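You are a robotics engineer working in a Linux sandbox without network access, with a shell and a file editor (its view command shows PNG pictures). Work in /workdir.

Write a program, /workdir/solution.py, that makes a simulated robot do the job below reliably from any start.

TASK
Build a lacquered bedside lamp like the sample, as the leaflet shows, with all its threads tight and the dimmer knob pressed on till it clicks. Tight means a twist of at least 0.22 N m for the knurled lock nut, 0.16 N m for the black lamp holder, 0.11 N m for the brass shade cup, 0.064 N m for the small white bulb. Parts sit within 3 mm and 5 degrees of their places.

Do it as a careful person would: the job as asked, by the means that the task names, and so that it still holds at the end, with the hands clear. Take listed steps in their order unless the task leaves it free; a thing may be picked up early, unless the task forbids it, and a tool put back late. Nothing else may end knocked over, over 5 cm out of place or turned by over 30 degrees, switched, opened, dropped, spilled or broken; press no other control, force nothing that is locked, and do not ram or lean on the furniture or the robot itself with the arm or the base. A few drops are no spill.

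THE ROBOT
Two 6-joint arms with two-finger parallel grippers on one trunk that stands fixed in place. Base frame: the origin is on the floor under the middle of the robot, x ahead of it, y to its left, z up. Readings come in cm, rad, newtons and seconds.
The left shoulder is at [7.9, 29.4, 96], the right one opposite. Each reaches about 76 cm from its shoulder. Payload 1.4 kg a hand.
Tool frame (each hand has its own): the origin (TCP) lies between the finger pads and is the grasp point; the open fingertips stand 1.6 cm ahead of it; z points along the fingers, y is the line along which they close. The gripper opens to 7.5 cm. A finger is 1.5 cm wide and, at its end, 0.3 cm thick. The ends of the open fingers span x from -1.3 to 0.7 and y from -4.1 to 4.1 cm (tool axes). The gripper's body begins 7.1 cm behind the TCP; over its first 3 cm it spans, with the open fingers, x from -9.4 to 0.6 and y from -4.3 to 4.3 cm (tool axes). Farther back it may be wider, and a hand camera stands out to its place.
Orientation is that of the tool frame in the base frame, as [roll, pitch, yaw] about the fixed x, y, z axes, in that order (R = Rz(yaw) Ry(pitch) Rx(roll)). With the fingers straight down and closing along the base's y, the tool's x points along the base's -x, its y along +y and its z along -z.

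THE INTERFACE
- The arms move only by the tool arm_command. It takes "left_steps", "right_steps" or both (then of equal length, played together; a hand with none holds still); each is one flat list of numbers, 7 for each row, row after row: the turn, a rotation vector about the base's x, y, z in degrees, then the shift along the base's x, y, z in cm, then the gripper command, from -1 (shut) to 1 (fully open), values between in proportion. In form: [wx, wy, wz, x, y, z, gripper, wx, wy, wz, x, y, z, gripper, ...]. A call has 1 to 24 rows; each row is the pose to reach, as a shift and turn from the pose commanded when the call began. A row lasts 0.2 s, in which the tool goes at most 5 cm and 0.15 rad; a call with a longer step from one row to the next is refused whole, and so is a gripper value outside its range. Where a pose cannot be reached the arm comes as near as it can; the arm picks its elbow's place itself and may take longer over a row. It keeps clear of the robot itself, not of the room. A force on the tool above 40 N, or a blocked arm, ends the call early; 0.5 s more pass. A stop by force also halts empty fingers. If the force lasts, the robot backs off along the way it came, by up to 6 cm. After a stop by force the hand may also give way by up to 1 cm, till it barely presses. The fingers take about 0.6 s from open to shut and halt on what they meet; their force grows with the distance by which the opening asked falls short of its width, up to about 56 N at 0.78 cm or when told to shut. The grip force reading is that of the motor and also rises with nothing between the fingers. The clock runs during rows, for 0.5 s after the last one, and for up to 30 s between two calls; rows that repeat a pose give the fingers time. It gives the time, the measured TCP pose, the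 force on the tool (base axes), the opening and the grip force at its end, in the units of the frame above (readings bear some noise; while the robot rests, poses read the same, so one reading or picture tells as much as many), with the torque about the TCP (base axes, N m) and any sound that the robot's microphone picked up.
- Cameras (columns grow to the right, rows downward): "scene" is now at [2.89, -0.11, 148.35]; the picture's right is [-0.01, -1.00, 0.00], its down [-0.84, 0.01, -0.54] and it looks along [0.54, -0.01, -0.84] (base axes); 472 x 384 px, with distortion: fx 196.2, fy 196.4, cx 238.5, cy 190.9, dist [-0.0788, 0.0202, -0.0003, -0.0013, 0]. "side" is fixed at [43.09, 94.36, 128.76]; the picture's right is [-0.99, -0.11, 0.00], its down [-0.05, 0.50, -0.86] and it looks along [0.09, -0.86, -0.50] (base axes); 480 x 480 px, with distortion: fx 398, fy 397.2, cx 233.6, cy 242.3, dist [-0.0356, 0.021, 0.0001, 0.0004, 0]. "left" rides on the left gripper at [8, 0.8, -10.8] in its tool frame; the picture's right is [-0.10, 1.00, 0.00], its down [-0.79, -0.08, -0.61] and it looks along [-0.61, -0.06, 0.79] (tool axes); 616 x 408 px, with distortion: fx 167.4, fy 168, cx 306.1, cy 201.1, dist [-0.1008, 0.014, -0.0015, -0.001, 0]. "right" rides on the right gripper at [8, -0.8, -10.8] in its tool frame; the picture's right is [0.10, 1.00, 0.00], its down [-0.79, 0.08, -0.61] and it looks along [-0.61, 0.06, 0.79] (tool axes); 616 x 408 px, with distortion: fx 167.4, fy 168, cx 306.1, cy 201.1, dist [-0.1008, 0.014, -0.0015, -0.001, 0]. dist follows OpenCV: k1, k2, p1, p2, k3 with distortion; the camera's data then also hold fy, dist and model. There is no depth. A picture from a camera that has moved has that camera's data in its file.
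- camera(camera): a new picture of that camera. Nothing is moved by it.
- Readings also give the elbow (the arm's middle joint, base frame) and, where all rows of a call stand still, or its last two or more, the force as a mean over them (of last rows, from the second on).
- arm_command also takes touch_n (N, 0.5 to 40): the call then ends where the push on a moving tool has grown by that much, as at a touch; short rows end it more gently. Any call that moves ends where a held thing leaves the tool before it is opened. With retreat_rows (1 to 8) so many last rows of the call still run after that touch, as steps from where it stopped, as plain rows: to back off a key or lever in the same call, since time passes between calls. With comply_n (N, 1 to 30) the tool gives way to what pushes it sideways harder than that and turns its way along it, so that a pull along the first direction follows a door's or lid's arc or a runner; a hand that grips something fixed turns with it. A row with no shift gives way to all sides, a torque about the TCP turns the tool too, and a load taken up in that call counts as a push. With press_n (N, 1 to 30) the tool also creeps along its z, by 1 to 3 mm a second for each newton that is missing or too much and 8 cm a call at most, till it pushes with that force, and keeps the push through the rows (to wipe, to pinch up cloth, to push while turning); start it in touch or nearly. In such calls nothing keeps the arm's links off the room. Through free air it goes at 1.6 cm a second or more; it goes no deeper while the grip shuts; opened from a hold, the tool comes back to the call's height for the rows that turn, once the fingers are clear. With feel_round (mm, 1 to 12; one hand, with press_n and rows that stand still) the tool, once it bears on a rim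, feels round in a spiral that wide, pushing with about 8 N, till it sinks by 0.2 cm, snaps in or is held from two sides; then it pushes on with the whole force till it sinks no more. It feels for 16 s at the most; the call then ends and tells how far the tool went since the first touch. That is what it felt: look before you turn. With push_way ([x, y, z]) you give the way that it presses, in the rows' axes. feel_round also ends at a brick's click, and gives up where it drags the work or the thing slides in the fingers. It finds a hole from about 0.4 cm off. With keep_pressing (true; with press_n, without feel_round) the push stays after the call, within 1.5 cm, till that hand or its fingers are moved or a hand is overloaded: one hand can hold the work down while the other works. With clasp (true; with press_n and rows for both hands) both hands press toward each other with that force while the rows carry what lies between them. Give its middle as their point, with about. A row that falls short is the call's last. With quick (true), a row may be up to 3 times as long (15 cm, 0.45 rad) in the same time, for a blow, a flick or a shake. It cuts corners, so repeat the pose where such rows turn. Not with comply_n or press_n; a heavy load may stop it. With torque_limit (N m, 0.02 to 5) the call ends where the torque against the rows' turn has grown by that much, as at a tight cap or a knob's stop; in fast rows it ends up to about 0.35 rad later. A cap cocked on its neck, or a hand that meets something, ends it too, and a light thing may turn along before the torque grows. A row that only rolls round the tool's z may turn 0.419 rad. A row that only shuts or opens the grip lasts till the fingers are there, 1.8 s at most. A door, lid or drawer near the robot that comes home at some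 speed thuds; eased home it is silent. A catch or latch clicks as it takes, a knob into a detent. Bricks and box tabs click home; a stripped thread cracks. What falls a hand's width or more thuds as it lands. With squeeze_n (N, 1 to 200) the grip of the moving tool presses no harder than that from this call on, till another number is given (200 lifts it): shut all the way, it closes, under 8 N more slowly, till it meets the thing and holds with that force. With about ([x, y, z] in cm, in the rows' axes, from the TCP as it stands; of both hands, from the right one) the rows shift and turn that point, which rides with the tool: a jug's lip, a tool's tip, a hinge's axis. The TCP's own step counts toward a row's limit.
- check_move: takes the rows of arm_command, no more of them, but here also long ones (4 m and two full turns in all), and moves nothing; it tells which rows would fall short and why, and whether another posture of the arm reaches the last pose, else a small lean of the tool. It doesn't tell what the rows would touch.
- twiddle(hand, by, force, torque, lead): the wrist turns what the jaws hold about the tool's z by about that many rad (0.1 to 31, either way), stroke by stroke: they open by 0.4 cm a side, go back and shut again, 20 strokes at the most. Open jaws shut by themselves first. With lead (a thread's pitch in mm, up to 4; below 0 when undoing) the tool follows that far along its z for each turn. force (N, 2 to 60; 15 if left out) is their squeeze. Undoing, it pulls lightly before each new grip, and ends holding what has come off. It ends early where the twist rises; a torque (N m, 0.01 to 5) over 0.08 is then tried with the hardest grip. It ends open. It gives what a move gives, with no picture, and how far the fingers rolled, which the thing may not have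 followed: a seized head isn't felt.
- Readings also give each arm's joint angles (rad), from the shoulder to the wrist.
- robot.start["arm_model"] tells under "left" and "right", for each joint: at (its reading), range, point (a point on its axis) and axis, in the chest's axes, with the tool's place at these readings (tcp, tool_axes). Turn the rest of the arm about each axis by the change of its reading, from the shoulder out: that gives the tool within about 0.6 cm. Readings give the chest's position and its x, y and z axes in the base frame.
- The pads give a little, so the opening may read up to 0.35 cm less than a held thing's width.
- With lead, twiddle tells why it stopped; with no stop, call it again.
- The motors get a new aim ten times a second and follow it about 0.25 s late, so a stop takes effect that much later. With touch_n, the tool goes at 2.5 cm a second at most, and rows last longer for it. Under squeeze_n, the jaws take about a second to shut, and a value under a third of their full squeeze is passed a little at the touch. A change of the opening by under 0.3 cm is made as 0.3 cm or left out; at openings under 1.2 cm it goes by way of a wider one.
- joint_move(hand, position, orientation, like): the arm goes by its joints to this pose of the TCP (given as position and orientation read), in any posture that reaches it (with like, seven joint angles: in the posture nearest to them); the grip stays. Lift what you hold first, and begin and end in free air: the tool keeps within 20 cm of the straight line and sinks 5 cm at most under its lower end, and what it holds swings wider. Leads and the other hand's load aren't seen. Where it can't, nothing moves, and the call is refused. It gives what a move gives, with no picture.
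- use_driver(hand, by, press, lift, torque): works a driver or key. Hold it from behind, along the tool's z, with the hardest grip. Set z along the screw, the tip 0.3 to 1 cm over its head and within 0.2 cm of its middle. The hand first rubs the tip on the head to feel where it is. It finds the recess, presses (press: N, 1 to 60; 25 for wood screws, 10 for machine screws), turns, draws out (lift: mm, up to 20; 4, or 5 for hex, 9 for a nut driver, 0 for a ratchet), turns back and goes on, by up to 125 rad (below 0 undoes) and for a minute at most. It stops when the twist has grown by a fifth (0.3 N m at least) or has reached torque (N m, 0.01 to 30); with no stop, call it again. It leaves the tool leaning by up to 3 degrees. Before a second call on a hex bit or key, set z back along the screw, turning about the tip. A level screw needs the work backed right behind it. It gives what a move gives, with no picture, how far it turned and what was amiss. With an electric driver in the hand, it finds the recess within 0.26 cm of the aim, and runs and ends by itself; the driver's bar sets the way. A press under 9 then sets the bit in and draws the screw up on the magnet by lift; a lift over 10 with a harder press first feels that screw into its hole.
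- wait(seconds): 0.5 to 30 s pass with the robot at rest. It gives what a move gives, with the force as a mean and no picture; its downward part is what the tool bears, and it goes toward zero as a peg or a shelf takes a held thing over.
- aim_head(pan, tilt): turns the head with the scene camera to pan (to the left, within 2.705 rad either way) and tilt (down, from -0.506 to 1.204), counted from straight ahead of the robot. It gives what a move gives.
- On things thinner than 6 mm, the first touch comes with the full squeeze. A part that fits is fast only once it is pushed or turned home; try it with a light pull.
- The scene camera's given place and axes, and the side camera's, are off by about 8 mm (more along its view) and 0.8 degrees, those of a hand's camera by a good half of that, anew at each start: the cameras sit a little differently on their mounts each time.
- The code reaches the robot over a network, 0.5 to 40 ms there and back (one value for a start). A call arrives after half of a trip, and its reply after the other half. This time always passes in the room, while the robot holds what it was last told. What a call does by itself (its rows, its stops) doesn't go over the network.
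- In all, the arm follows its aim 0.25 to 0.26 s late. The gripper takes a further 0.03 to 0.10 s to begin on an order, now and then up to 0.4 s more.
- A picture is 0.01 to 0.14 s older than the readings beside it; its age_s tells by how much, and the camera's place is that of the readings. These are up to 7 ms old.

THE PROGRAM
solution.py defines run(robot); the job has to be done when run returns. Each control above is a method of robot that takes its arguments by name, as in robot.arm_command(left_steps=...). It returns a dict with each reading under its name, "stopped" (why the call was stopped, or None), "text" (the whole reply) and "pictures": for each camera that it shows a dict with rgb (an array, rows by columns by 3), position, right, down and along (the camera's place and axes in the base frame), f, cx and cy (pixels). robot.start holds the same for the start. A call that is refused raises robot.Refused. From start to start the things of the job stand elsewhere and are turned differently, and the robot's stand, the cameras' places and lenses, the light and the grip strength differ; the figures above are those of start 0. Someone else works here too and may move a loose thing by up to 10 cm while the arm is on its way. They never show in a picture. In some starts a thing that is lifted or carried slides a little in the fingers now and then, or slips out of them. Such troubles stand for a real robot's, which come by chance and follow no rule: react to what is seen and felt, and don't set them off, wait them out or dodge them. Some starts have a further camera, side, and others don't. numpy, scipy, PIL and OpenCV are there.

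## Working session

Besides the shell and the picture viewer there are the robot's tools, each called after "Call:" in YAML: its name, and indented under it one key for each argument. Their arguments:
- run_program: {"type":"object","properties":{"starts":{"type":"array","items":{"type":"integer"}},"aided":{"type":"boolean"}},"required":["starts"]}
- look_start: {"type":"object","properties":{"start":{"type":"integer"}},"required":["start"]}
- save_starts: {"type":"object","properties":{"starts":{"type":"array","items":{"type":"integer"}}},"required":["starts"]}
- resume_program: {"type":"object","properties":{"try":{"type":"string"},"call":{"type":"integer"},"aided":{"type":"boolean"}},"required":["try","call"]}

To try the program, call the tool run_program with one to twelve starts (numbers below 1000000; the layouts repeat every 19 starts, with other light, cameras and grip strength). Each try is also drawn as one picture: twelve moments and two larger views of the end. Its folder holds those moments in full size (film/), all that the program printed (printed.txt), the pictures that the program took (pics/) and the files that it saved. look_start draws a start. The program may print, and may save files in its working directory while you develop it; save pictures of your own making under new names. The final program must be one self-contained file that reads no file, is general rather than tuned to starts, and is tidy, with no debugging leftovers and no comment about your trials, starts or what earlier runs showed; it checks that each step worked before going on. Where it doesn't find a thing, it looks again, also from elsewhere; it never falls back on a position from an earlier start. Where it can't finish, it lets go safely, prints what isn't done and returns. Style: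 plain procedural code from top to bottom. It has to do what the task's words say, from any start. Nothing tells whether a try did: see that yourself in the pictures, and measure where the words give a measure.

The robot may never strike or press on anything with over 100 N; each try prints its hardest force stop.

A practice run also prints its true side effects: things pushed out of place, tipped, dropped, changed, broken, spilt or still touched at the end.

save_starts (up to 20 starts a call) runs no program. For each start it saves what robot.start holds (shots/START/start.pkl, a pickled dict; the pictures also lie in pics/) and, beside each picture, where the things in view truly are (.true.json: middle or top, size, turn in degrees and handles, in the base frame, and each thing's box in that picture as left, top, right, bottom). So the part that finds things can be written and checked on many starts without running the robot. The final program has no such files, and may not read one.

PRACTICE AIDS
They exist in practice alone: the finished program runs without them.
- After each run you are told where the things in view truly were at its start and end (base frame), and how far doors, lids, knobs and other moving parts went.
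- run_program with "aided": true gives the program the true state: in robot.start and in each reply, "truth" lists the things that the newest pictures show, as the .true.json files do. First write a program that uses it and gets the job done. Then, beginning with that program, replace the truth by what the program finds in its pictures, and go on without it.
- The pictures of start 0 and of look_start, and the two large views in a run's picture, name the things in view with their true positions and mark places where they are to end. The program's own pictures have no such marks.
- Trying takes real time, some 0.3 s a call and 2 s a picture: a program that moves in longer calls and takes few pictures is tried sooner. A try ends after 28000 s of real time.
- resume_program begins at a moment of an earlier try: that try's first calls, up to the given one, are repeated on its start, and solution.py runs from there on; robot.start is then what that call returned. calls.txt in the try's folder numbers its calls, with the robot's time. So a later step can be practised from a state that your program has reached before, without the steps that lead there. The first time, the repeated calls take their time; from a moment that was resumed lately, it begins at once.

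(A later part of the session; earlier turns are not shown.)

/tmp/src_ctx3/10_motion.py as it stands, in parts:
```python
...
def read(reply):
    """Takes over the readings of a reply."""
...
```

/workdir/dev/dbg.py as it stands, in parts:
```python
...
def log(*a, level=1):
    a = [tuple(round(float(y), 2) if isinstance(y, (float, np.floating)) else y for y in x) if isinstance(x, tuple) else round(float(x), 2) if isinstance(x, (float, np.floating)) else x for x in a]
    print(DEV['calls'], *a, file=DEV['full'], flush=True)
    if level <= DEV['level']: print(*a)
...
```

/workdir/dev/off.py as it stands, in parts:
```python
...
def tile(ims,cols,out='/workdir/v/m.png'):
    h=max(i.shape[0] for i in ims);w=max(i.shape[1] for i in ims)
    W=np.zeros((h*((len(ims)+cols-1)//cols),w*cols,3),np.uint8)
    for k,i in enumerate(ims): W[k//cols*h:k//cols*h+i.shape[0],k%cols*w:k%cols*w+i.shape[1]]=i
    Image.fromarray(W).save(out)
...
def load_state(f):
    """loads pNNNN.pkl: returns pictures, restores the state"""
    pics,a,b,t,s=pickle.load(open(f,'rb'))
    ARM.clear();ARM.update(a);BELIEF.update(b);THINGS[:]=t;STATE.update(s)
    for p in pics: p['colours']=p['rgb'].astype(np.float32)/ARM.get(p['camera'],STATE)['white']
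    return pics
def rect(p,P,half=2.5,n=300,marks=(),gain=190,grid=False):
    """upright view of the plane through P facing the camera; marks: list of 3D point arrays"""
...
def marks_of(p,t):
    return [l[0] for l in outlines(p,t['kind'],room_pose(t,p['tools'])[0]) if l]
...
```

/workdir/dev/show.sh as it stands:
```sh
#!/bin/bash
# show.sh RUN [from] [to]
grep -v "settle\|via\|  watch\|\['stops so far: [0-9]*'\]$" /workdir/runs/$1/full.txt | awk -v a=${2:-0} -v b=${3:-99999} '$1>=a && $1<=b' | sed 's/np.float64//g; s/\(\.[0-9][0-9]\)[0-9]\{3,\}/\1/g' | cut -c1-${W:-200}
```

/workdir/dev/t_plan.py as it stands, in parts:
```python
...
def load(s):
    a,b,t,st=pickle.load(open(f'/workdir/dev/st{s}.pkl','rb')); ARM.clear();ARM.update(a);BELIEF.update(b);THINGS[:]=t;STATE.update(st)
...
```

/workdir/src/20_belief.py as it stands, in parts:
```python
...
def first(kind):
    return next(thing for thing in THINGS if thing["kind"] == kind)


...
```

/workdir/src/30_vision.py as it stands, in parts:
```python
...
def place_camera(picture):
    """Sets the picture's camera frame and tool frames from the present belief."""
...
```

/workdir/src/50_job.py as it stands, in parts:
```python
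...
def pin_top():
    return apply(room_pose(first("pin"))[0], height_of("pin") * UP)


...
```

```bash
cd /workdir && W=150 dev/show.sh 022_start6 | grep -v "window\|stroke\| free"; echo; W=130 dev/show.sh 022_start6 | grep "window\|stroke" | sed 's/\[ *0\. .*\] \[(/ /' | tail -32
```

```text
32 == checkpoint survey call 32 t 56.2 real 160
32 missing []
43   pin 0.25 [-4.6   0.08  2.5 ]
43   pin [-4.6   0.08  2.5 ] [None, None, None, None]
43   plan knob 15 (1.2, 'left', 48, -54.88)
48   hover (0.69, 31) [ 0.02 -0.04] 1.0
50   low (0.64, 14) [ 0.02 -0.03]
54   gripped True 1.9 40.4 [0.79 0.   1.59] [-0.75  0.   -0.67]
56   lifted (0.79, 13) 1.9 [-0.01  0.01 -0.01  0.   -0.   -0.  ]
64   over (0.1, 7) (0.8, 31) None (0.87, 23) [ 0.01  0.01  0.    0.   -0.   -0.  ] [39.19  4.88 77.12] 0.26 [-0.  0.]
69    truth [] [{'centre': [28.4, -1.4, 75.7], 'yaw': -32.0, 'tilt': 0, 'foot_top_z': [74.0, 77.4]}]
71   sunk [ 0.11 -0.1  -0.12] 34.28 []
73   sunk [-0.04 -0.04 -0.14] 30.88 []
75   sunk [-0.08  0.01 -0.15] 29.81 []
79   over (0.14, 6) (0.75, 30) None (0.92, 23) [ 0.03  0.01  0.01  0.   -0.   -0.  ] [39.21  4.87 77.12] 0.32 [-0.01 -0.01]
82    truth [] [{'centre': [28.4, -1.4, 75.7], 'yaw': -32.0, 'tilt': 0, 'foot_top_z': [74.0, 77.4]}]
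84   sunk [ 0.07 -0.17 -0.13] 34.97 []
86   sunk [ 0.   -0.08 -0.15] 32.79 []
88   sunk [-0.04 -0.04 -0.14] 30.89 []
92   over None (0.69, 31) None (0.93, 22) [ 0.04  0.01  0.02  0.   -0.   -0.  ] [39.2   4.84 77.12] 0.2 [-0.01 -0.01]
94    truth [] [{'centre': [28.4, -1.4, 75.7], 'yaw': -32.0, 'tilt': 0, 'foot_top_z': [74.0, 77.4]}]
96   sunk [ 0.16 -0.02  0.24] 25.07 []
98   rest [ 0.14 -0.01  0.13] 21.75 []
102   placed None [0. 0. 0.] [43.85  4.79 74.  ] 1.0 []
109    press 4 [0.5, 0.6, 3.6] [ 1.21 -0.06  0.31  2.44 -2.39 -0.81] [39.02  5.15 77.73] []
111    press 7 [-0.3, -0.1, 6.4] [-0.26  1.23  0.62  4.46 -5.55 -2.15] [38.94  5.15 77.63] []
113    press 10 [1.2, -0.8, 8.7] [-0.98  1.28  4.24  6.69 -7.25 -3.83] [38.79  5.27 77.49] []
115    press 13 [-0.3, -0.7, 11.2] [-0.56  3.1   6.19 12.86 -2.27 -4.98] [38.67  5.52 77.31] []
117    press 16 [0.8, 0.3, 13.5] [-0.03  5.58  5.9  14.21 -0.71 -4.17] [38.64  5.59 77.21] []
119    press 19 [0.1, -0.6, 15.8] [-1.54  5.08 12.97 15.71 -2.89 -5.44] [38.39  5.78 77.01] []
120    >> 120 arm_command ["left hand out of reach, approached as far as the arm can: row 1 (row 1: the arm would meet the robot's body; short by 0.9 
121 TROUBLE knob the left arm fell short of its place
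121   plan holder 11 (0.0, 'left', 44, -55.9)
125   hover (0.71, 46) [ 0.03 -0.04] 1.0
127   low (0.76, 38) [ 0.03 -0.03]
131   gripped True 3.08 41.0 [0.7  0.   1.71] [-0.69  0.   -0.72]
133   lifted (0.85, 17) 3.08 [ 0.01  0.02  0.01  0.   -0.   -0.  ]
140   over (0.38, 32) (0.94, 16) (0.4, 24) (0.88, 35) [-0.06  0.02  0.09  0.    0.   -0.  ] [43.8   4.82 93.5 ] 0.12 [ 0.01 -0.  ]
146    truth [{'centre': [44.9, 5.0, 95.7], 'yaw': -10.0, 'tilt': 1, 'foot_top_z': [94.0, 97.5]}] [{'centre': [44.9, 5.0, 95.7], 'yaw': -10.0, 'tilt':
148   sunk [-0.01  0.03  0.45] 23.02 [([45.0, 5.0, 94.9], -9.0, 0)]
150   rest [-0.01  0.02  0.15] 23.35 [([45.0, 5.0, 94.9], -9.0, 0)]
153   turned [-0.02  0.05  0.45] [([45.0, 5.0, 94.9], -45.0, 0)]
155   pulled 0.2 [([45.0, 5.0, 94.9], -45.0, 0)]
212    tight 21 [0.   0.   0.21 0.22 0.26 0.28] [([43.1, 4.9, 94.5], -20.0, 0)]
218   lamp [41.96  4.71 74.  ] {'cone 0': ((0.74), 36), 'green bead 2': ((0.69), 36), 'vase 4': ((0.48), 36), 'neck 9': ((0.81), 36), 'nut 10': ((0.83
218 == checkpoint holder call 218 t 430.5 real 591
218   plan cup 12 (0.7, 'right', 40, 1.8)
221   hover (0.43, 36) [0.07 0.04] 0.9
223   low (0.36, 36) [0.06 0.03]
227   gripped True 5.75 40.6 [1.05 0.   1.79] [-0.65  0.   -0.76]
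229   lifted (0.7, 29) 5.75 [ 0.03 -0.01 -0.02  0.   -0.   -0.  ]
236   over (0.6, 27) (0.87, 35) (0.64, 22) (0.86, 17) [ 0.01 -0.02 -0.08 -0.   -0.    0.  ] [41.95  4.71 96.2 ] 0.46 [0.02 0.01]
246   over (0.4, 20) (0.82, 35) (0.65, 22) (0.81, 18) [ 0.03 -0.04 -0.07 -0.    0.    0.  ] [41.98  4.69 96.2 ] 0.08 [0.03 0.02]
249    truth [{'centre': [43.2, 5.0, 97.4], 'yaw': 142.0, 'tilt': 2, 'foot_top_z': [96.6, 98.2]}] [{'centre': [43.1, 4.9, 94.5], 'yaw': -20.0, 'tilt':
251   sunk [-0.01 -0.03  0.23] 24.6 [([43.2, 4.9, 96.7], 142.0, 3)]
253   sunk [0.02 0.09 0.64] 17.55 [([43.1, 4.8, 96.2], 142.0, 3)]
255   rest [ 0.05  0.07 -1.09] 17.15 [([43.2, 4.9, 95.5], 142.0, 4)]
257   rest [ 0.05  0.07 -1.02] 33.5 [([43.2, 4.9, 95.4], 142.0, 4)]
260   turned [0.05 0.01 1.52] [([43.2, 4.9, 95.4], 107.0, 3)]
262   pulled 1.11 [([43.2, 4.9, 96.4], 106.0, 3)]
269   over (0.36, 20) (0.86, 35) (0.58, 22) (0.83, 18) [ 0.03 -0.05 -0.05 -0.    0.    0.  ] [41.97  4.69 96.2 ] 0.34 [0.02 0.01]
280    truth [{'centre': [43.2, 5.0, 97.8], 'yaw': 142.0, 'tilt': 2, 'foot_top_z': [97.0, 98.7]}] [{'centre': [43.1, 4.9, 94.5], 'yaw': -20.0, 'tilt':
282   sunk [-0.05 -0.07  0.12] 28.23 [([43.2, 5.0, 96.9], 143.0, 1)]
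284   sunk [-0.06 -0.06  0.15] 26.75 [([43.2, 5.0, 96.9], 143.0, 1)]
286   sunk [-0.06 -0.08  0.16] 26.22 [([43.2, 5.0, 96.9], 143.0, 1)]
290   over (0.4, 19) (0.89, 35) (0.67, 22) (0.86, 16) [ 0.03 -0.03 -0.08 -0.    0.    0.  ] [41.96  4.72 96.2 ] 0.15 [0.   0.01]
294    truth [{'centre': [43.1, 5.1, 97.8], 'yaw': 143.0, 'tilt': 1, 'foot_top_z': [97.0, 98.6]}] [{'centre': [43.1, 4.9, 94.5], 'yaw': -20.0, 'tilt':
296   sunk [ 0.04 -0.1   0.14] 32.02 [([43.1, 5.1, 96.8], 143.0, 1)]
298   sunk [ 0.03 -0.11  0.17] 31.08 [([43.1, 5.1, 96.8], 143.0, 1)]
300   sunk [ 0.03 -0.13  0.17] 30.51 [([43.1, 5.1, 96.8], 143.0, 1)]
304   over (0.48, 19) (0.92, 35) (0.64, 22) (0.88, 15) [ 0.04 -0.04 -0.1  -0.    0.    0.  ] [41.95  4.72 96.2 ] 0.22 [0.   0.01]
312    truth [{'centre': [43.2, 4.9, 97.8], 'yaw': 143.0, 'tilt': 1, 'foot_top_z': [97.1, 98.6]}] [{'centre': [43.1, 4.9, 94.5], 'yaw': -20.0, 'tilt':
314   sunk [-0.02  0.08  0.83] 15.87 [([43.2, 4.9, 96.1], 143.0, 2)]
316   rest [ 0.06  0.12 -0.95] 24.2 [([43.2, 4.9, 95.4], 143.0, 3)]
318   rest [ 0.1   0.07 -0.9 ] 36.07 [([43.2, 4.9, 95.4], 143.0, 3)]
321   turned [0.07 0.1  1.67] [([43.2, 4.9, 95.3], 108.0, 0)]
323   pulled 0.29 [([43.2, 4.9, 95.3], 108.0, 0)]
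515    tight 20 [0.   0.   0.17 0.25 0.15 0.26 0.26] [([43.2, 4.7, 94.7], 138.0, 0)]
517     over 0.29 [([43.2, 4.7, 94.7], 137.0, 0)]
519     over 0.31 [([43.2, 4.7, 94.7], 135.0, 0)]
521     over 0.3 [([43.2, 4.7, 94.7], 133.0, 0)]
523     over 0.41 [([43.2, 4.7, 94.7], 131.0, 0)]
525     over 0.47 [([43.2, 4.7, 94.7], 129.0, 0)]
532   lamp [41.95  4.58 74.  ] {'cone 0': ((0.84), 36), 'disc 1': ((0.75), 36), 'green bead 2': ((0.88), 19), 'spacer 3': ((0.84), 36), 'vase 4': ((0.
532 == checkpoint cup call 532 t 880.4 real 1152
532   plan bulb 13 (3.23, 'right', -12, 128.0)
535   bulb 2.6 [54.3  -7.82 75.3 ] (array([53.99, -7.32, 75.3 ]), 132.0)
537   low None [0. 0.]
543   gripped True 2.58 23.9 [3.32 0.   1.97] [-0.98  0.   -0.21]
545   lifted (0.46, 41) 2.58 [ 0.01  0.11  0.1  -0.01  0.01  0.02]
553   over (0.56, 22) (0.91, 35) (0.44, 31) None [ 0.14  0.08  0.07 -0.    0.01  0.02] [41.95  4.56 96.2 ] 0.11 [0.01 0.  ]
556    truth [{'centre': [43.1, 4.8, 99.8], 'yaw': -144.0, 'tilt': 3, 'foot_top_z': [96.9, 102.6]}] [{'centre': [43.2, 4.7, 94.5], 'yaw': -33.0, 'tilt
558   sunk [-0.13 -0.09  0.2 ] 33.31 [([43.2, 4.8, 98.8], -144.0, 1)]
560   sunk [-0.21 -0.07  0.2 ] 31.27 [([43.3, 4.8, 98.9], -144.0, 1)]
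562   sunk [-0.27 -0.11  0.19] 28.67 [([43.3, 4.9, 98.9], -144.0, 1)]
566   over (0.5, 34) (0.87, 35) (0.35, 42) None [ 0.19  0.08  0.07 -0.    0.01  0.02] [41.96  4.56 96.2 ] 0.32 [-0.01 -0.02]
571    truth [{'centre': [43.0, 4.7, 99.9], 'yaw': -144.0, 'tilt': 0, 'foot_top_z': [97.1, 102.7]}] [{'centre': [43.2, 4.7, 94.5], 'yaw': -33.0, 'tilt
573   sunk [-0.06 -0.02  0.63] 27.76 [([43.2, 4.8, 98.4], -144.0, 0)]
575   rest [-0.25 -0.19 -1.07] 38.0 [([43.3, 4.9, 98.5], -145.0, 1)]
578   turned [-0.39  0.13  0.63] [([43.2, 4.7, 98.4], 179.0, 0)]
580   pulled 0.21 [([43.2, 4.7, 98.4], 179.0, 0)]
723    tight -1 [0.   0.   0.03 0.09 0.12 0.12 0.16 0.12 0.17 0.12 0.11 0.37 0.3 ] [([43.2, 4.5, 97.6], -146.0, 0)]
725     over 0.38 [([43.2, 4.4, 97.6], -148.0, 0)]
727     over 0.37 [([43.1, 4.4, 97.6], -150.0, 0)]
729     over 0.41 [([43.0, 4.5, 97.6], -152.0, 0)]
731     over 0.44 [([42.9, 4.5, 97.6], -153.0, 0)]
738   lamp [41.72  4.28 74.  ] {'cone 0': ((0.84), 36), 'disc 1': ((0.80), 36), 'green bead 2': ((0.93), 19), 'spacer 3': ((0.79), 36), 'vase 4': ((0.
738 == checkpoint bulb call 738 t 1190.9 real 1479
738   plan shade 14 (0.3, 'left', 52, -61.88)
742   hover (0.56, 36) [ 0.03 -0.03] 1.0
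744   low (0.71, 34) [ 0.03 -0.02]
749   gripped True 5.05 24.9 [3.49 0.   3.53] [-0.79  0.   -0.62]
751   lifted (0.79, 16) 5.05 [-0.08  0.02 -0.03  0.    0.   -0.  ]
758   over (0.33, 9) None (0.27, 10) (0.83, 35) [-0.08  0.04  0.01  0.    0.   -0.  ] [41.71  4.3  95.35] 0.2 [ 0.01 -0.01]
761    truth [{'centre': [43.0, 4.4, 99.8], 'yaw': 29.0, 'tilt': 0, 'foot_top_z': [95.9, 103.7]}, {'centre': [60.8, 3.6, 75.0], 'yaw': -81.0, 'tilt': 
763   sunk [ 0.01 -0.07  0.94] 18.14 [([43.0, 4.3, 98.4], 29.0, 2)]
765   rest [-0.01 -0.06 -0.14] 29.12 [([43.0, 4.3, 98.4], 29.0, 2)]
769   placed (0.28, 8) [0. 0. 0.] [41.72  4.3  74.  ] 1.0 [{'centre': [42.9, 4.4, 98.3], 'yaw': 29.0, 'tilt': 0, 'foot_top_z': [94.4, 102.2]}, {'centr
769 == checkpoint shade call 769 t 1246.8 real 1526
769   plan crown 16 (0.3, 'right', 48, 31.91)
771   hover (0.21, 36) [0.03 0.04] 0.76
771 TROUBLE crown the crown is not where it was

174    stroke 355.4 238.0 [ 0.04 -0.12  0.14] 3.0 0.14 
176    stroke 365.0 130.0 [ 0.03 -0.12  0.12] 3.0 0.12 
178    stroke 372.5 22.0 [-0.02 -0.14  0.11] 3.0 0.18 
206    window  [43.
331    stroke 597.0 454.0 [-0.   -0.08 -0.11] 5.65 0.12 [([43.2, 4.8, 95.2], 24.0, 0)]
335    stroke 606.5 346.0 [ 0.01 -0.09 -0.1 ] 5.83 0.16 [([43.2, 4.8, 95.2], -56.0, 0)]
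339    stroke 616.1 238.0 [ 0.04 -0.1  -0.06] 5.62 0.14 [([43.2, 4.8, 95.1], -152.0, 0)]
343    stroke 625.8 130.0 [ 0.09 -0.09 -0.09] 5.83 0.15 [([43.2, 4.8, 95.1], 125.0, 0)]
347    stroke 633.5 22.0 [ 0.08 -0.12 -0.08] 5.62 0.14 [([43.2, 4.7, 95.1], 114.0, 0)]
372    window  [43.2, 4.7, 95.0], 46.0, 0)]
384    window  [43.2, 4.7, 95.0], -15.0, 0)]
398    window  [43.2, 4.7, 95.0], -79.0, 0)]
411    window  [43.2, 4.7, 94.9], -142.0, 0)]
424    window  [43.2, 4.7, 94.9], 156.0, 0)]
437    window  [43.2, 4.7, 94.9], 99.0, 0)]
451    window  [43.2, 4.7, 94.8], 35.0, 0)]
464    window  [43.2, 4.7, 94.8], -24.0, 0)]
477    window  [43.2, 4.7, 94.8], -81.0, 0)]
492    window  [43.2, 4.7, 94.7], -147.0, 0
507    window  [43.2, 4.7, 94.7], 154.0, 0)
587    stroke 972.8 454.0 [ 0.14 -0.11  0.31] 2.65 0.13 [([43.2, 4.7, 98.3], 71.0, 0)]
591    stroke 983.0 346.0 [ 0.18 -0.15  0.4 ] 2.62 0.15 [([43.2, 4.7, 98.2], -36.0, 0)]
595    stroke 993.0 238.0 [ 0.18 -0.18  0.4 ] 2.62 0.11 [([43.2, 4.7, 98.2], -144.0, 0)]
599    stroke 1003.1 130.0 [ 0.15 -0.19  0.4 ] 2.62 0.17 [([43.2, 4.6, 98.1], 109.0, 0)]
621    window  [43.2, 4.7, 98.0], 36.0, 0)]
633    window  [43.2, 4.6, 98.0], -36.0, 0)]
646    window  [43.2, 4.6, 97.9], -111.0, 0)]
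658    window  [43.2, 4.6, 97.8], 177.0, 0)]
671    window  [43.2, 4.6, 97.8], 101.0, 0)]
684    window  [43.2, 4.6, 97.7], 31.0, 0)]
697    window  [43.2, 4.6, 97.7], -39.0, 0)]
709    window  [43.3, 4.6, 97.6], -111.0, 0)]
```

```bash
cd /workdir && for s in 2 3 7 10; do echo == $s; W=170 dev/show.sh 022_start$s | grep  "pin\|press\|heard\|sunk\|rest\|placed\|over\|pulled"; grep "  lamp" runs/022_start$s/full.txt | sed 's/np.float64//g; s/\(\.[0-9][0-9]\)[0-9]\{3,\}/\1/g' | grep -o "^.\{32\}\|'base[^)]*)[^)]*)"; done | grep -v "press [0-9][0-9] .*76\.\|press 2"; ls runs/022_start2 | tail -30
```

```text
== 2
41   pin 0.31 [-4.6  0.   2.5]
41   pin [-4.6  0.   2.5] [None, None, None, None]
43   hover (0.8, 36) [-0.04 -0.01] 1.0
61   over None (0.92, 27) (0.28, 6) (0.76, 31) [ 0. -0.  0.  0. -0.  0.] [45.53 -0.18 77.15] 0.22 [ 0. -0.]
68   sunk [0.16 0.06 0.51] 22.63 []
70   rest [ 0.18 -0.01  0.26] 25.34 []
74   placed None [0. 0. 0.] [50.15 -0.16 74.  ] 1.0 []
84    press 4 [0.0, -0.8, 3.5] [ 0.14  0.02 -0.44  3.39 -1.47 -0.4 ] [45.37 -0.26 77.81] []
86    press 7 [0.4, 1.1, 5.7] [-0.24  0.05  0.33  5.47 -5.53 -1.18] [45.29 -0.24 77.74] []
88    press 10 [2.0, 1.5, 9.7] [ 0.84  0.79  1.83  6.96 -7.94 -2.58] [45.18 -0.26 77.63] []
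89    >> 89 arm_command ['heard: snap']
90    press 13 [0.5, 0.2, 12.8] [ 0.54  2.38  3.04 17.04 -9.22 -2.1 ] [44.97 -0.44 77.37] []
92    press 16 [0.0, -0.8, 15.4] [ 1.79  2.31  5.34 17.44 -8.85 -3.34] [44.87 -0.48 77.29] []
94    press 19 [-0.3, -0.7, 17.8] [  1.23   3.79   7.52  20.85 -11.72  -4.49] [44.72 -0.58 77.1 ] []
107   hover (0.71, 47) [ 0.12 -0.  ] 1.0
123   over (0.81, 25) (0.88, 34) (0.69, 34) (0.91, 12) [ 0.03 -0.03  0.02 -0.    0.    0.  ] [50.12 -0.16 93.5 ] 0.12 [0.01 0.01]
135   sunk [0.03 0.06 0.35] 28.45 [([50.0, 0.0, 94.9], -9.0, 0)]
137   rest [0.03 0.05 0.05] 29.21 [([50.0, 0.0, 94.9], -9.0, 0)]
142   pulled 0.06 [([50.0, 0.0, 94.9], -40.0, 0)]
205   lamp [50.24 -0.45 74.  ] {
'base 17': ((0.26), 35)
== 3
43   pin 0.25 [-4.6  0.   2.5]
43   pin [-4.6  0.   2.5] [None, None, None, None]
46   hover (0.82, 36) [0.03 0.08] 1.0
68   over (0.76, 6) (0.78, 31) None (0.87, 26) [-0.04  0.   -0.04  0.   -0.   -0.  ] [44.35 -0.19 77.15] 0.22 [0. 0.]
72   sunk [ 0.11 -0.1   0.48] 24.71 []
74   rest [ 0.11 -0.1   0.25] 26.87 []
78   placed None [0. 0. 0.] [48.98 -0.21 74.  ] 1.0 []
86    press 4 [1.2, -1.5, 4.2] [ 1.16 -0.41  0.02  2.51 -0.68  1.11] [44.37 -0.16 77.82] []
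88    press 7 [1.9, -0.8, 6.1] [ 1.74  1.06 -1.98  8.92 -3.76  1.82] [44.31 -0.14 77.73] []
90    press 10 [1.4, -1.3, 8.7] [ 0.46  3.5  -0.88  9.03 -8.88  0.94] [44.2  -0.17 77.56] []
92    press 13 [-0.1, 0.8, 11.8] [ 1.55  4.39 -0.13 17.61 -8.12  2.02] [44.06 -0.   77.38] []
93    >> 93 arm_command ['heard: snap']
94    press 16 [0.4, -0.3, 14.5] [ 0.95  4.98  1.25 24.45 -2.6   1.34] [43.94  0.18 77.23] []
107   hover (0.71, 45) [0.05 0.05] 1.0
124   over (0.63, 29) (0.88, 34) (0.53, 28) (0.86, 15) [-0.11 -0.01  0.05 -0.   -0.    0.  ] [48.97 -0.17 93.5 ] 0.1 [ 0. -0.]
127   sunk [ 0.08 -0.01 -0.  ] 32.54 [([49.8, 0.0, 95.3], -162.0, 3)]
129   sunk [ 0.02 -0.01  0.35] 23.96 [([50.0, 0.0, 94.9], -163.0, 0)]
131   rest [-0.02  0.01  0.05] 24.38 [([50.0, 0.0, 94.9], -163.0, 0)]
136   pulled 0.16 [([50.0, 0.0, 94.9], 162.0, 0)]
201   lamp [48.97 -0.17 74.  ] {
'base 17': ((0.17), 34)
== 7
43   pin 0.25 [-4.6  0.   2.5]
43   pin [-4.6  0.   2.5] [None, None, None, None]
46   hover (0.64, 36) [0.07 0.05] 1.0
63   over None (0.92, 24) (0.44, 14) (0.8, 31) [ 0.01  0.01  0.01  0.    0.   -0.  ] [44.41  4.62 77.15] 0.32 [0. 0.]
67   sunk [ 0.16  0.21 -0.06] 35.86 []
69   sunk [-0.01  0.07 -0.07] 32.49 []
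71   sunk [-0.06  0.11 -0.05] 30.63 []
75   over None (0.91, 25) None (0.59, 25) [ 0.03  0.01  0.02  0.    0.   -0.  ] [44.42  4.64 77.15] 0.23 [-0.01  0.01]
92   over None (0.91, 25) (0.49, 6) (0.55, 28) [ 0.04  0.01  0.04  0.    0.   -0.  ] [44.4   4.68 77.15] 0.18 [-0.01  0.  ]
95   sunk [0.19 0.04 0.35] 26.9 []
97   rest [0.19 0.04 0.1 ] 27.42 []
101   placed None [0. 0. 0.] [49.02  4.64 74.  ] 1.0 []
108    press 4 [-2.7, -3.0, 3.4] [ 1.25  0.79 -0.5   2.89 -1.61 -0.39] [44.3   4.64 77.78] []
110    press 7 [0.9, 1.0, 5.6] [-0.08  1.08  0.27  4.39 -6.01 -0.79] [44.21  4.66 77.7 ] []
112    press 10 [1.5, 1.6, 9.0] [ 0.05  2.54  1.02  5.9  -8.9  -1.58] [44.12  4.63 77.57] []
113    >> 113 arm_command ['heard: snap']
114    press 13 [0.1, -0.7, 12.4] [ -0.62   3.26   2.13  17.44 -12.36  -4.35] [43.9   4.45 77.33] []
116    press 16 [1.0, 0.5, 15.4] [  1.22   4.5    4.25  16.77 -12.46  -3.59] [43.85  4.37 77.21] []
132   hover (0.72, 47) [ 0.05 -0.01] 1.0
149   over (0.8, 30) (0.88, 35) (0.74, 30) (0.92, 15) [-0.12 -0.03  0.   -0.    0.    0.  ] [48.99  4.67 93.5 ] 0.19 [0.02 0.01]
152   sunk [-0.02  0.06  0.31] 32.86 [([50.0, 5.0, 94.9], 40.0, 0)]
154   rest [-0.02  0.05  0.02] 32.08 [([50.0, 5.0, 94.9], 40.0, 0)]
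159   pulled 0.14 [([50.0, 5.0, 94.9], 4.0, 0)]
211   lamp [48.99  4.67 74.  ] {
'base 17': ((0.13), 35)
== 10
41   pin 0.24 [-4.6  0.   2.5]
41   pin [-4.6  0.   2.5] [None, None, None, None]
46   hover (0.7, 36) [ 0.08 -0.01] 1.0
63   over (0.53, 7) (0.79, 33) None (0.82, 25) [ 0.02  0.01  0.02 -0.    0.    0.  ] [44.14  0.42 77.15] 0.15 [-0.  0.]
71   sunk [ 0.18 -0.11  0.01] 32.05 []
73   sunk [ 0.1  -0.01 -0.02] 30.16 []
75   sunk [ 0.05 -0.02 -0.03] 29.1 []
79   over None (0.72, 31) None (0.81, 25) [ 0.05  0.01  0.04 -0.    0.    0.  ] [44.1   0.37 77.15] 0.07 [ 0.01 -0.01]
88   sunk [ 0.14 -0.22 -0.05] 33.0 []
90   sunk [-0.02 -0.12 -0.04] 28.74 []
92   sunk [-0.07 -0.13 -0.03] 27.4 []
96   over None (0.61, 32) None (0.86, 25) [ 0.09  0.01  0.06 -0.    0.    0.  ] [44.07  0.35 77.15] 0.32 [-0.01 -0.01]
99   sunk [ 0.17 -0.04  0.19] 27.67 []
101   rest [ 0.16 -0.06  0.09] 25.21 []
105   placed None [0. 0. 0.] [48.72  0.38 74.  ] 1.0 []
112    press 4 [0.3, 0.6, 3.2] [ 1.05 -0.38 -0.78  5.19 -1.64  2.45] [43.92  0.5  77.78] []
114    press 7 [0.5, -0.1, 5.1] [-0.52  0.75  1.25  5.22 -8.02  1.78] [43.78  0.43 77.65] []
116    press 10 [-0.3, -0.2, 10.1] [ 0.32  2.76  1.28 12.32 -9.08  2.1 ] [43.66  0.57 77.45] []
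118    press 13 [-0.2, -0.1, 12.1] [ 0.35  5.75 -0.55 25.94 -0.1   2.38] [43.54  0.93 77.21] []
120    press 16 [1.0, -0.6, 14.9] [ 0.45  6.61  3.59 23.4  -2.6   2.26] [43.44  0.96 77.08] []
133   hover (0.71, 45) [0.01 0.04] 1.0
149   over (0.56, 19) (0.83, 34) (0.71, 31) (0.86, 15) [-0.07 -0.01 -0.01 -0.    0.    0.  ] [48.73  0.43 93.5 ] 0.11 [0.01 0.  ]
153   sunk [0.   0.01 0.3 ] 25.65 [([50.0, 0.0, 94.9], 10.0, 0)]
155   rest [0.   0.01 0.  ] 25.68 [([50.0, 0.0, 94.9], 10.0, 0)]
160   pulled 0.17 [([50.0, 0.0, 94.9], -26.0, 0)]
225   lamp [48.73  0.43 74.  ] {
'base 17': ((0.15), 35)
log.pkl
o0031s.jpg
o0041r.jpg
o0043r.jpg
o0045r.jpg
o0053r.jpg
o0061l.jpg
o0061r.jpg
o0074l.jpg
o0107r.jpg
o0109r.jpg
o0117r.jpg
o0123l.jpg
o0123r.jpg
o0205r.jpg
p0031.pkl
p0041.pkl
p0043.pkl
p0045.pkl
p0053.pkl
p0061.pkl
p0074.pkl
p0107.pkl
p0109.pkl
p0117.pkl
p0123.pkl
p0205.pkl
pics
printed.txt
solution.py
```

```bash
cd /workdir && W=170 dev/show.sh 022_start10 155; W=170 dev/show.sh 022_start3 136; ls runs/022_start10/film runs/022_start10/pics | tail -40
```

```text
155   rest [0.   0.01 0.  ] 25.68 [([50.0, 0.0, 94.9], 10.0, 0)]
158   turned [-0.04  0.03  0.3 ] [([50.0, 0.0, 94.9], -26.0, 0)]
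160   pulled 0.17 [([50.0, 0.0, 94.9], -26.0, 0)]
165    stroke 283.0 994.0 [ 0.06 -0.01 -0.01] 3.02 0.17 
167    stroke 292.8 886.0 [ 0.04 -0.   -0.03] 3.02 0.17 
169    stroke 302.4 778.0 [ 0.05 -0.01 -0.03] 3.0 0.15 
171    stroke 311.7 670.0 [-0.04 -0.01 -0.11] 3.0 0.1 
173    stroke 321.2 562.0 [ 0.06 -0.06 -0.04] 3.0 0.13 
175    stroke 330.8 454.0 [ 0.07 -0.03 -0.02] 2.98 0.13 
177    stroke 340.6 346.0 [ 0.08 -0.01  0.02] 2.98 0.06 
179    stroke 350.4 238.0 [ 0.09 -0.07  0.04] 3.0 0.07 
181    stroke 360.1 130.0 [ 0.1  -0.07  0.05] 2.96 0.03 
183    stroke 367.9 22.0 [ 0.14 -0.09  0.03] 2.92 0.19 
193    free [0.19 0.19 0.18 0.17 0.11 0.08 0.06 0.1  0.06]
212    window [ 0.    0.    0.07  0.08  0.07  0.08  0.16  0.13  0.14  0.18  0.13  0.16  0.15 -0.03  0.03  0.06  0.02  0.06  0.  ] [([48.7, -2.4, 94.6], -7.0, 2)]
219    tight 18 [0.   0.   0.12 0.13 0.22 0.25 0.26] [([48.5, -3.1, 94.5], -24.0, 0)]
225   lamp [48.73  0.43 74.  ] {'cone 0': ((0.75), 36), 'disc 1': ((0.74), 36), 'green bead 2': ((0.92), 36), 'spacer 3': ((0.79), 36), 'vase 4': ((0.73), 23), 'spacer 5'
225 TROUBLE holder the lamp is not where it was
136   pulled 0.16 [([50.0, 0.0, 94.9], 162.0, 0)]
141    stroke 264.7 994.0 [ 0.08 -0.05  0.04] 2.99 0.16 
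143    stroke 274.2 886.0 [ 0.13 -0.07  0.11] 3.02 0.08 
145    stroke 284.2 778.0 [ 0.16 -0.09  0.1 ] 3.02 0.11 
147    stroke 293.8 670.0 [ 0.13 -0.1   0.08] 3.02 0.12 
149    stroke 303.4 562.0 [ 0.08 -0.09  0.05] 3.02 0.13 
151    stroke 313.2 454.0 [ 0.15 -0.13  0.1 ] 2.99 0.1 
153    stroke 322.9 346.0 [ 0.18 -0.12  0.05] 3.04 -0.02 
155    stroke 332.8 238.0 [ 0.17 -0.08  0.09] 2.99 0.07 
157    stroke 342.8 130.0 [ 0.15 -0.13  0.05] 2.96 0.06 
159    stroke 350.3 22.0 [ 0.13 -0.09  0.08] 2.96 0.19 
169    free [0.14 0.16 0.16 0.2  0.06 0.07 0.07 0.07 0.1 ]
187    window [0.   0.   0.04 0.06 0.08 0.1  0.13 0.19 0.24 0.26 0.24 0.19 0.15 0.04 0.   0.04 0.04 0.16] [([47.7, -0.3, 94.5], 161.0, 0)]
195    tight 15 [0.   0.   0.11 0.11 0.18 0.21 0.33 0.31] [([47.8, 0.0, 94.5], 141.0, 0)]
201   lamp [48.97 -0.17 74.  ] {'cone 0': ((0.64), 10), 'disc 1': ((0.74), 36), 'green bead 2': ((0.82), 36), 'spacer 3': ((0.68), 36), 'vase 4': ((0.77), 36), 'spacer 5'
201 TROUBLE holder the lamp is not where it was
134_scene.json
134_scene.png
136_scene.json
136_scene.png
138_scene.json
138_scene.png
140_scene.json
140_scene.png
142_scene.json
142_scene.png
144_scene.json
144_scene.png
146_scene.json
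146_scene.png
148_scene.json
148_scene.png
153_right.json
153_right.png
155_right.json
155_right.png
162_right.json
162_right.png
170_left.json
170_left.png
171_right.json
171_right.png
176_scene.json
176_scene.png
178_scene.json
178_scene.png
181_scene.json
181_scene.png
183_scene.json
183_scene.png
242_scene.json
242_scene.png
249_scene.json
249_scene.png
255_right.json
255_right.png
```

View /workdir/runs/022_start10/film.png

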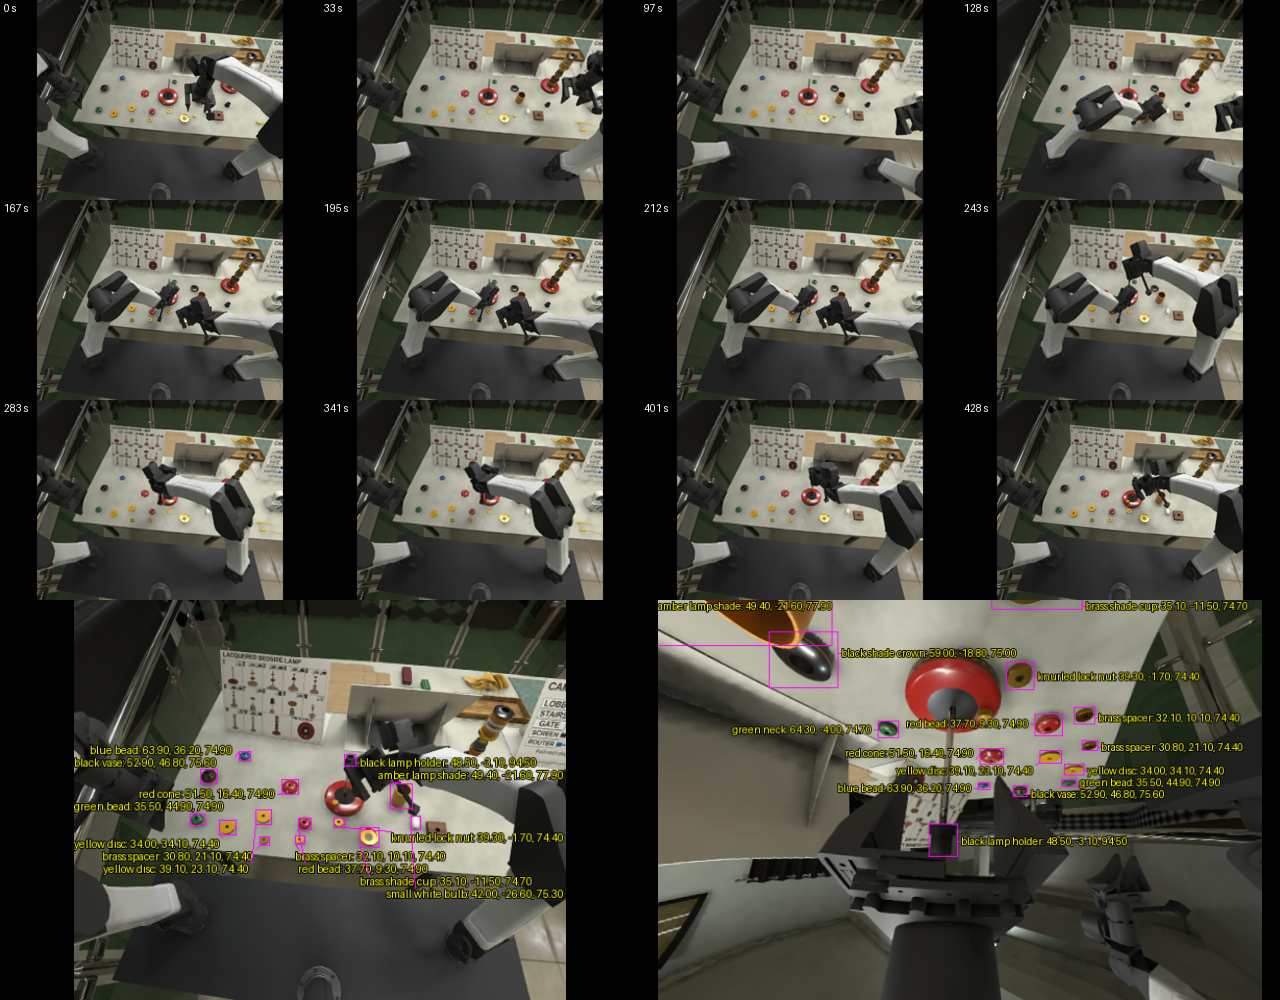

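```bash
cd /workdir && ls runs/022_start10/film runs/022_start3/film | head -40; python3 - <<'E'
import pickle,numpy as np
np.set_printoptions(precision=2,suppress=True,linewidth=200)
for s,a,b in ((10,156,196),(0,133,172)):
  L=pickle.load(open(f'/workdir/runs/022_start{s}/log.pkl','rb'))
  for c,name,kw,r,cmd in L:
    if a<=c<=b and name=='arm_command':
        h='left' if 'left_steps' in kw else 'right'
        print(c,h[0],len(kw[h+'_steps'])//7,r['t'],np.array(r[h+'_position']),np.array(r[h+'_force']),np.array(r[h+'_wrist_torque']),r[h+'_width'],r[h+'_gripper_force'])
E
```

```text
runs/022_start10/film:
00_0s.png
01_33s.png
02_97s.png
03_128s.png
04_167s.png
05_195s.png
06_212s.png
07_243s.png
08_283s.png
09_341s.png
10_401s.png
11_428s.png

runs/022_start3/film:
00_0s.png
01_23s.png
02_89s.png
03_116s.png
04_149s.png
05_183s.png
06_188s.png
07_231s.png
08_249s.png
09_294s.png
10_390s.png
11_411s.png
156 l 18 263.1 [23.32 42.53 99.47] [3.2 1.2 0.9] [-0.01 -0.06  0.07] 7.5 0.1
157 r 17 267.1 [49.51  0.26 95.21] [-6.3 -6.9 -1. ] [-0.05  0.    0.12] 3.07 37.6
159 r 5 268.6 [49.56  0.18 95.44] [ 4.9  3.1 -3.9] [-0.02 -0.11  0.  ] 3.07 37.4
161 r 1 269.4 [49.6   0.13 95.32] [ 4.1  2.2 -0.8] [-0.09  0.06  0.04] 3.07 38.0
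162 r 2 270.5 [49.6   0.15 95.3 ] [-0.2  1.8 -0.9] [ 0.02 -0.03  0.01] 4.37 0.1
163 r 15 274.1 [49.23  0.23 94.36] [ 4.4  3.7 -0.6] [0.02 0.1  0.07] 4.37 0.1
164 r 16 278.0 [49.84 -0.75 94.7 ] [-8.5 -1.1 -0.4] [-0.04 -0.04 -0.1 ] 4.37 0.2
165 r 18 283.0 [49.44  0.44 94.73] [-2.1 -6.9  0.1] [-0.06  0.    0.13] 3.02 7.9
166 r 18 287.8 [49.99 -0.77 94.68] [-8.9 -1.3 -1.5] [-0.05 -0.07 -0.09] 4.41 0.1
167 r 18 292.8 [49.26  0.51 94.63] [-1.6 -6.2 -0.5] [-0.08  0.09  0.12] 3.02 9.7
168 r 18 297.2 [49.93 -0.74 94.6 ] [-8.1 -0.1 -0.6] [-0.04 -0.04 -0.1 ] 4.41 0.1
169 r 18 302.4 [49.48  0.1  94.66] [-1.3 -6.8  0.3] [-0.11  0.11  0.12] 3.0 13.6
170 r 18 306.7 [50.09 -0.76 94.7 ] [-8.  -0.4 -0.3] [-0.03 -0.05 -0.08] 4.41 0.0
171 r 18 311.7 [49.7  -0.51 94.61] [-0.4 -8.7  0.2] [-0.13  0.09  0.08] 3.0 15.6
172 r 18 316.1 [49.78 -0.68 94.38] [-8.7 -1.  -0.4] [-0.04 -0.02 -0.08] 4.41 0.1
173 r 18 321.2 [50.01 -0.74 94.48] [ 1.9 -7.9  0.3] [-0.08  0.05  0.12] 3.0 14.9
174 r 19 325.8 [49.93 -0.81 94.43] [-8.4 -0.4 -0.6] [-0.05 -0.07 -0.06] 4.41 0.0
175 r 18 330.8 [50.   -0.81 94.53] [ 0.3 -9.3  0.5] [-0.07  0.05  0.13] 2.98 15.2
176 r 19 335.4 [49.93 -0.79 94.36] [-7.9 -0.2 -0.4] [-0.05 -0.01 -0.14] 4.39 0.2
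177 r 18 340.6 [49.99 -0.84 94.5 ] [-0.1 -7.9 -1.1] [-0.04  0.03  0.07] 2.98 16.2
178 r 19 345.2 [49.92 -0.66 94.35] [-8.6 -0.4 -1.7] [-0.04 -0.04 -0.09] 4.39 0.1
179 r 18 350.4 [50.09 -1.03 94.51] [-0.3 -8.3  0.1] [-0.03  0.01  0.09] 3.0 11.7
180 r 19 355.0 [49.93 -0.75 94.31] [-8.2 -0.4 -1. ] [-0.03 -0.04 -0.08] 4.41 0.1
181 r 18 360.1 [50.12 -1.26 94.52] [ -0.2 -10.   -0.1] [0.02 0.02 0.05] 2.96 14.9
182 r 19 364.9 [49.88 -0.74 94.31] [-7.5 -0.8 -1. ] [-0.06 -0.04 -0.1 ] 4.37 0.1
183 r 7 367.9 [50.45 -0.9  94.45] [ 7.4  1.7 -0.1] [-0.06 -0.04  0.1 ] 2.92 14.2
184 r 5 369.6 [49.99 -0.83 94.21] [-6.4 -1.5 -0.3] [ 0.   -0.06 -0.07] 4.41 0.3
185 r 4 370.9 [49.85 -0.86 93.84] [ 7.4  0.6 -0.7] [-0.04  0.06  0.11] 4.41 0.6
186 r 4 372.3 [49.94 -0.9  94.03] [ 7.5  1.4 -1. ] [-0.02  0.02  0.11] 4.41 0.4
187 r 4 373.6 [49.98 -0.97 94.18] [ 6.2  1.  -1.1] [-0.07  0.04  0.1 ] 4.41 0.3
188 r 4 374.9 [50.03 -0.98 94.3 ] [ 7.2  1.7 -1.9] [-0.03  0.01  0.08] 4.41 1.2
189 r 4 376.3 [50.03 -1.   94.42] [ 3.5 -1.1 -3.6] [ 0.   -0.1   0.07] 4.41 0.2
190 r 4 377.6 [49.81 -1.07 94.48] [-3.7 -6.7 -0.4] [ 0.05 -0.1   0.12] 4.41 0.6
191 r 4 378.9 [49.76 -1.09 94.51] [-1.2 -6.9 -0.4] [ 0.01 -0.04  0.06] 4.41 1.1
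192 r 4 380.3 [49.71 -1.08 94.51] [-2.8 -7.1 -0.6] [ 0.03 -0.03  0.12] 4.41 1.5
193 r 4 381.8 [49.63 -1.   94.47] [-1.8 -7.2 -0.9] [ 0.02 -0.02  0.06] 4.41 1.0
194 r 14 385.2 [50.   -0.83 94.39] [-5.2 -1.2 -0.8] [ 0.   -0.07 -0.05] 4.41 0.4
195 r 4 387.1 [50.49 -1.05 94.62] [7.4 1.4 0.7] [-0.02  0.02  0.18] 2.9 34.4
196 r 4 388.5 [50.54 -1.07 94.64] [ 9.1  2.4 -0.9] [-0.05  0.09  0.15] 2.9 33.1
133 l 18 238.2 [21.66 41.54 99.06] [3.  1.5 1.4] [-0.02 -0.08  0.06] 7.5 0.0
134 r 17 242.2 [54.22  5.23 95.66] [-8.2 -7.8 -2.9] [-0.21  0.19  0.15] 2.96 37.1
136 r 5 243.8 [54.29  5.22 95.89] [11.1  8.8  1.4] [-0.12  0.12  0.  ] 2.96 37.6
138 r 1 244.6 [54.32  5.15 95.75] [-1.2 -1.5 -2.3] [-0.22  0.12 -0.03] 2.96 37.2
139 r 1 245.4 [54.35  5.14 95.75] [3.6 3.3 1.9] [-0.22  0.15 -0.04] 2.96 37.5
140 r 2 246.5 [54.35  5.12 95.73] [-0.3 -0.6 -0.7] [ 0.01 -0.01 -0.01] 4.45 0.0
141 r 15 250.1 [54.12  5.16 94.58] [7.  6.1 0.6] [-0.01  0.1   0.03] 4.45 0.0
142 r 16 253.9 [54.99  4.05 96.12] [-10.3  -2.3  -0.9] [-0.03 -0.02 -0.12] 4.45 0.1
143 r 18 259.1 [54.1   5.47 95.44] [-5.1 -9.2  0.7] [-0.05  0.03  0.08] 3.11 9.1
144 r 18 264.4 [54.88  4.06 95.8 ] [-10.7  -1.7  -1.7] [ 0.02 -0.01 -0.06] 4.4 0.0
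145 r 18 269.4 [54.07  5.46 95.14] [-4.2 -8.6 -0.7] [-0.22  0.07  0.12] 2.99 15.2
146 r 18 274.2 [54.93  4.02 95.81] [-10.8  -2.5  -1.3] [-0.02 -0.07 -0.07] 4.39 0.1
147 r 18 279.2 [54.03  5.48 95.06] [-4.3 -8.9 -0.2] [-0.12  0.08  0.14] 3.01 11.1
148 r 18 284.0 [54.87  4.01 95.73] [-10.   -2.5  -1.3] [ 0.   -0.07 -0.07] 4.4 0.0
149 r 18 289.0 [54.02  5.46 95.05] [-5.  -8.9 -0.6] [-0.12  0.07  0.11] 3.01 10.8
150 r 18 293.8 [54.97  4.1  95.66] [-10.8  -2.9  -1.4] [ 0.   -0.01 -0.11] 4.4 0.0
151 r 18 298.8 [53.94  5.61 94.93] [-4.4 -8.9  1.2] [-0.16  0.1   0.11] 2.99 14.5
152 r 18 304.1 [54.98  3.93 95.66] [-10.9  -3.3  -0.5] [-0.03 -0.06 -0.1 ] 4.39 0.1
153 r 18 309.3 [53.75  5.59 94.83] [-5.4 -8.3  0.7] [-0.12  0.11  0.12] 2.99 10.3
154 r 18 314.1 [54.94  4.1  95.52] [-11.4  -1.5  -1.5] [-0.02 -0.06 -0.11] 4.4 0.0
155 r 18 319.3 [53.86  5.68 94.79] [-4.5 -8.1  0.1] [-0.04  0.05  0.12] 3.03 11.0
156 r 18 324.1 [54.87  3.95 95.49] [-11.1  -2.6  -0.4] [-0.02 -0.06 -0.09] 4.42 0.1
157 r 18 329.3 [53.78  5.61 94.77] [-6.1 -9.  -0.9] [0.01 0.04 0.08] 3.06 7.9
158 r 18 334.6 [54.95  3.96 95.58] [-9.9 -1.6 -0.3] [-0.01 -0.09 -0.06] 4.4 0.0
159 r 18 339.6 [53.76  5.64 94.72] [-5.4 -8.  -0.6] [-0.14  0.08  0.08] 3.01 9.7
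160 r 18 344.5 [54.89  3.97 95.4 ] [-11.   -1.4  -0.8] [-0.01 -0.04 -0.1 ] 4.4 0.0
161 r 7 347.4 [54.33  4.31 95.5 ] [ 5.2 -0.4  1.8] [-0.12 -0.06  0.07] 2.98 15.1
162 r 5 349.2 [54.47  4.17 95.26] [-8.  -2.5 -0.5] [ 0.02 -0.05 -0.11] 4.39 0.1
163 r 4 350.6 [54.35  4.3  94.23] [ 6.9  2.5 -0.9] [-0.06  0.07  0.04] 4.39 0.1
164 r 4 351.9 [54.31  4.37 94.29] [ 7.4  3.9 -0.8] [-0.04  0.07  0.06] 4.39 0.0
165 r 4 353.3 [54.24  4.47 94.16] [ 6.9  3.5 -0.9] [-0.06  0.06  0.03] 4.39 0.2
166 r 4 354.6 [54.19  4.6  94.23] [ 5.9  3.9 -1.2] [-0.09  0.    0.05] 4.39 0.0
167 r 4 356.0 [54.11  4.69 94.  ] [-3.  -2.6 -1. ] [ 0.02 -0.13  0.06] 4.39 0.2
168 r 4 357.4 [54.09  4.86 94.65] [-4.8 -4.7 -1.2] [ 0.04 -0.11  0.09] 4.39 0.1
169 r 4 358.7 [54.12  5.07 95.06] [-5.2 -5.5 -1.1] [ 0.05 -0.1   0.09] 4.39 0.1
170 r 4 360.1 [54.07  5.15 94.92] [-4.8 -6.2 -0.4] [ 0.06 -0.07  0.08] 4.39 0.1
171 r 4 361.4 [54.07  5.27 94.94] [-6.4 -6.7 -1.1] [ 0.06 -0.05  0.03] 4.39 0.0
172 r 14 364.8 [54.66  4.03 95.32] [-9. -3. -1.] [ 0.04 -0.06 -0.08] 4.39 0.1
```

```bash
cd /workdir && cat > /tmp/k1.py <<'E'
import sys; sys.path.insert(0,'/workdir/dev')
from off import *
DEV={}
ims=[]
for s in (0,2,3,6,7,10):
    fs=sorted(glob.glob(f'/workdir/runs/022_start{s}/p0*.pkl'))
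    L=open(f'/workdir/runs/022_start{s}/full.txt').read().split('\n')
    c1=[int(l.split()[0]) for l in L if ' placed ' in l][0]
    c2=[int(l.split()[0]) for l in L if ' over ' in l and int(l.split()[0])>c1][0]
    c0=[int(l.split()[0]) for l in L if ' pin ' in l][0]
    c3=[int(l.split()[0]) for l in L if ' over ' in l and int(l.split()[0])<c1][-1]
    for c,idx in ((c0,(0,1,2,3)),(c3,(0,1)),(c1,(0,)),(c2,(0,1))):
        pics=load_state(f'/workdir/runs/022_start{s}/p{c:04d}.pkl')
        for i in idx:
            if i<len(pics):
                p=pics[i]; place_camera(p); P=pin_top()
                ims.append(rect(p,P,2.0,140,marks=marks_of(p,first('pin')) if c==c0 and 0 else [P]))
            else: ims.append(np.zeros((140,140,3),np.uint8))
tile(ims,9)
E
python3 /tmp/k1.py
```

```text
(no output)
```

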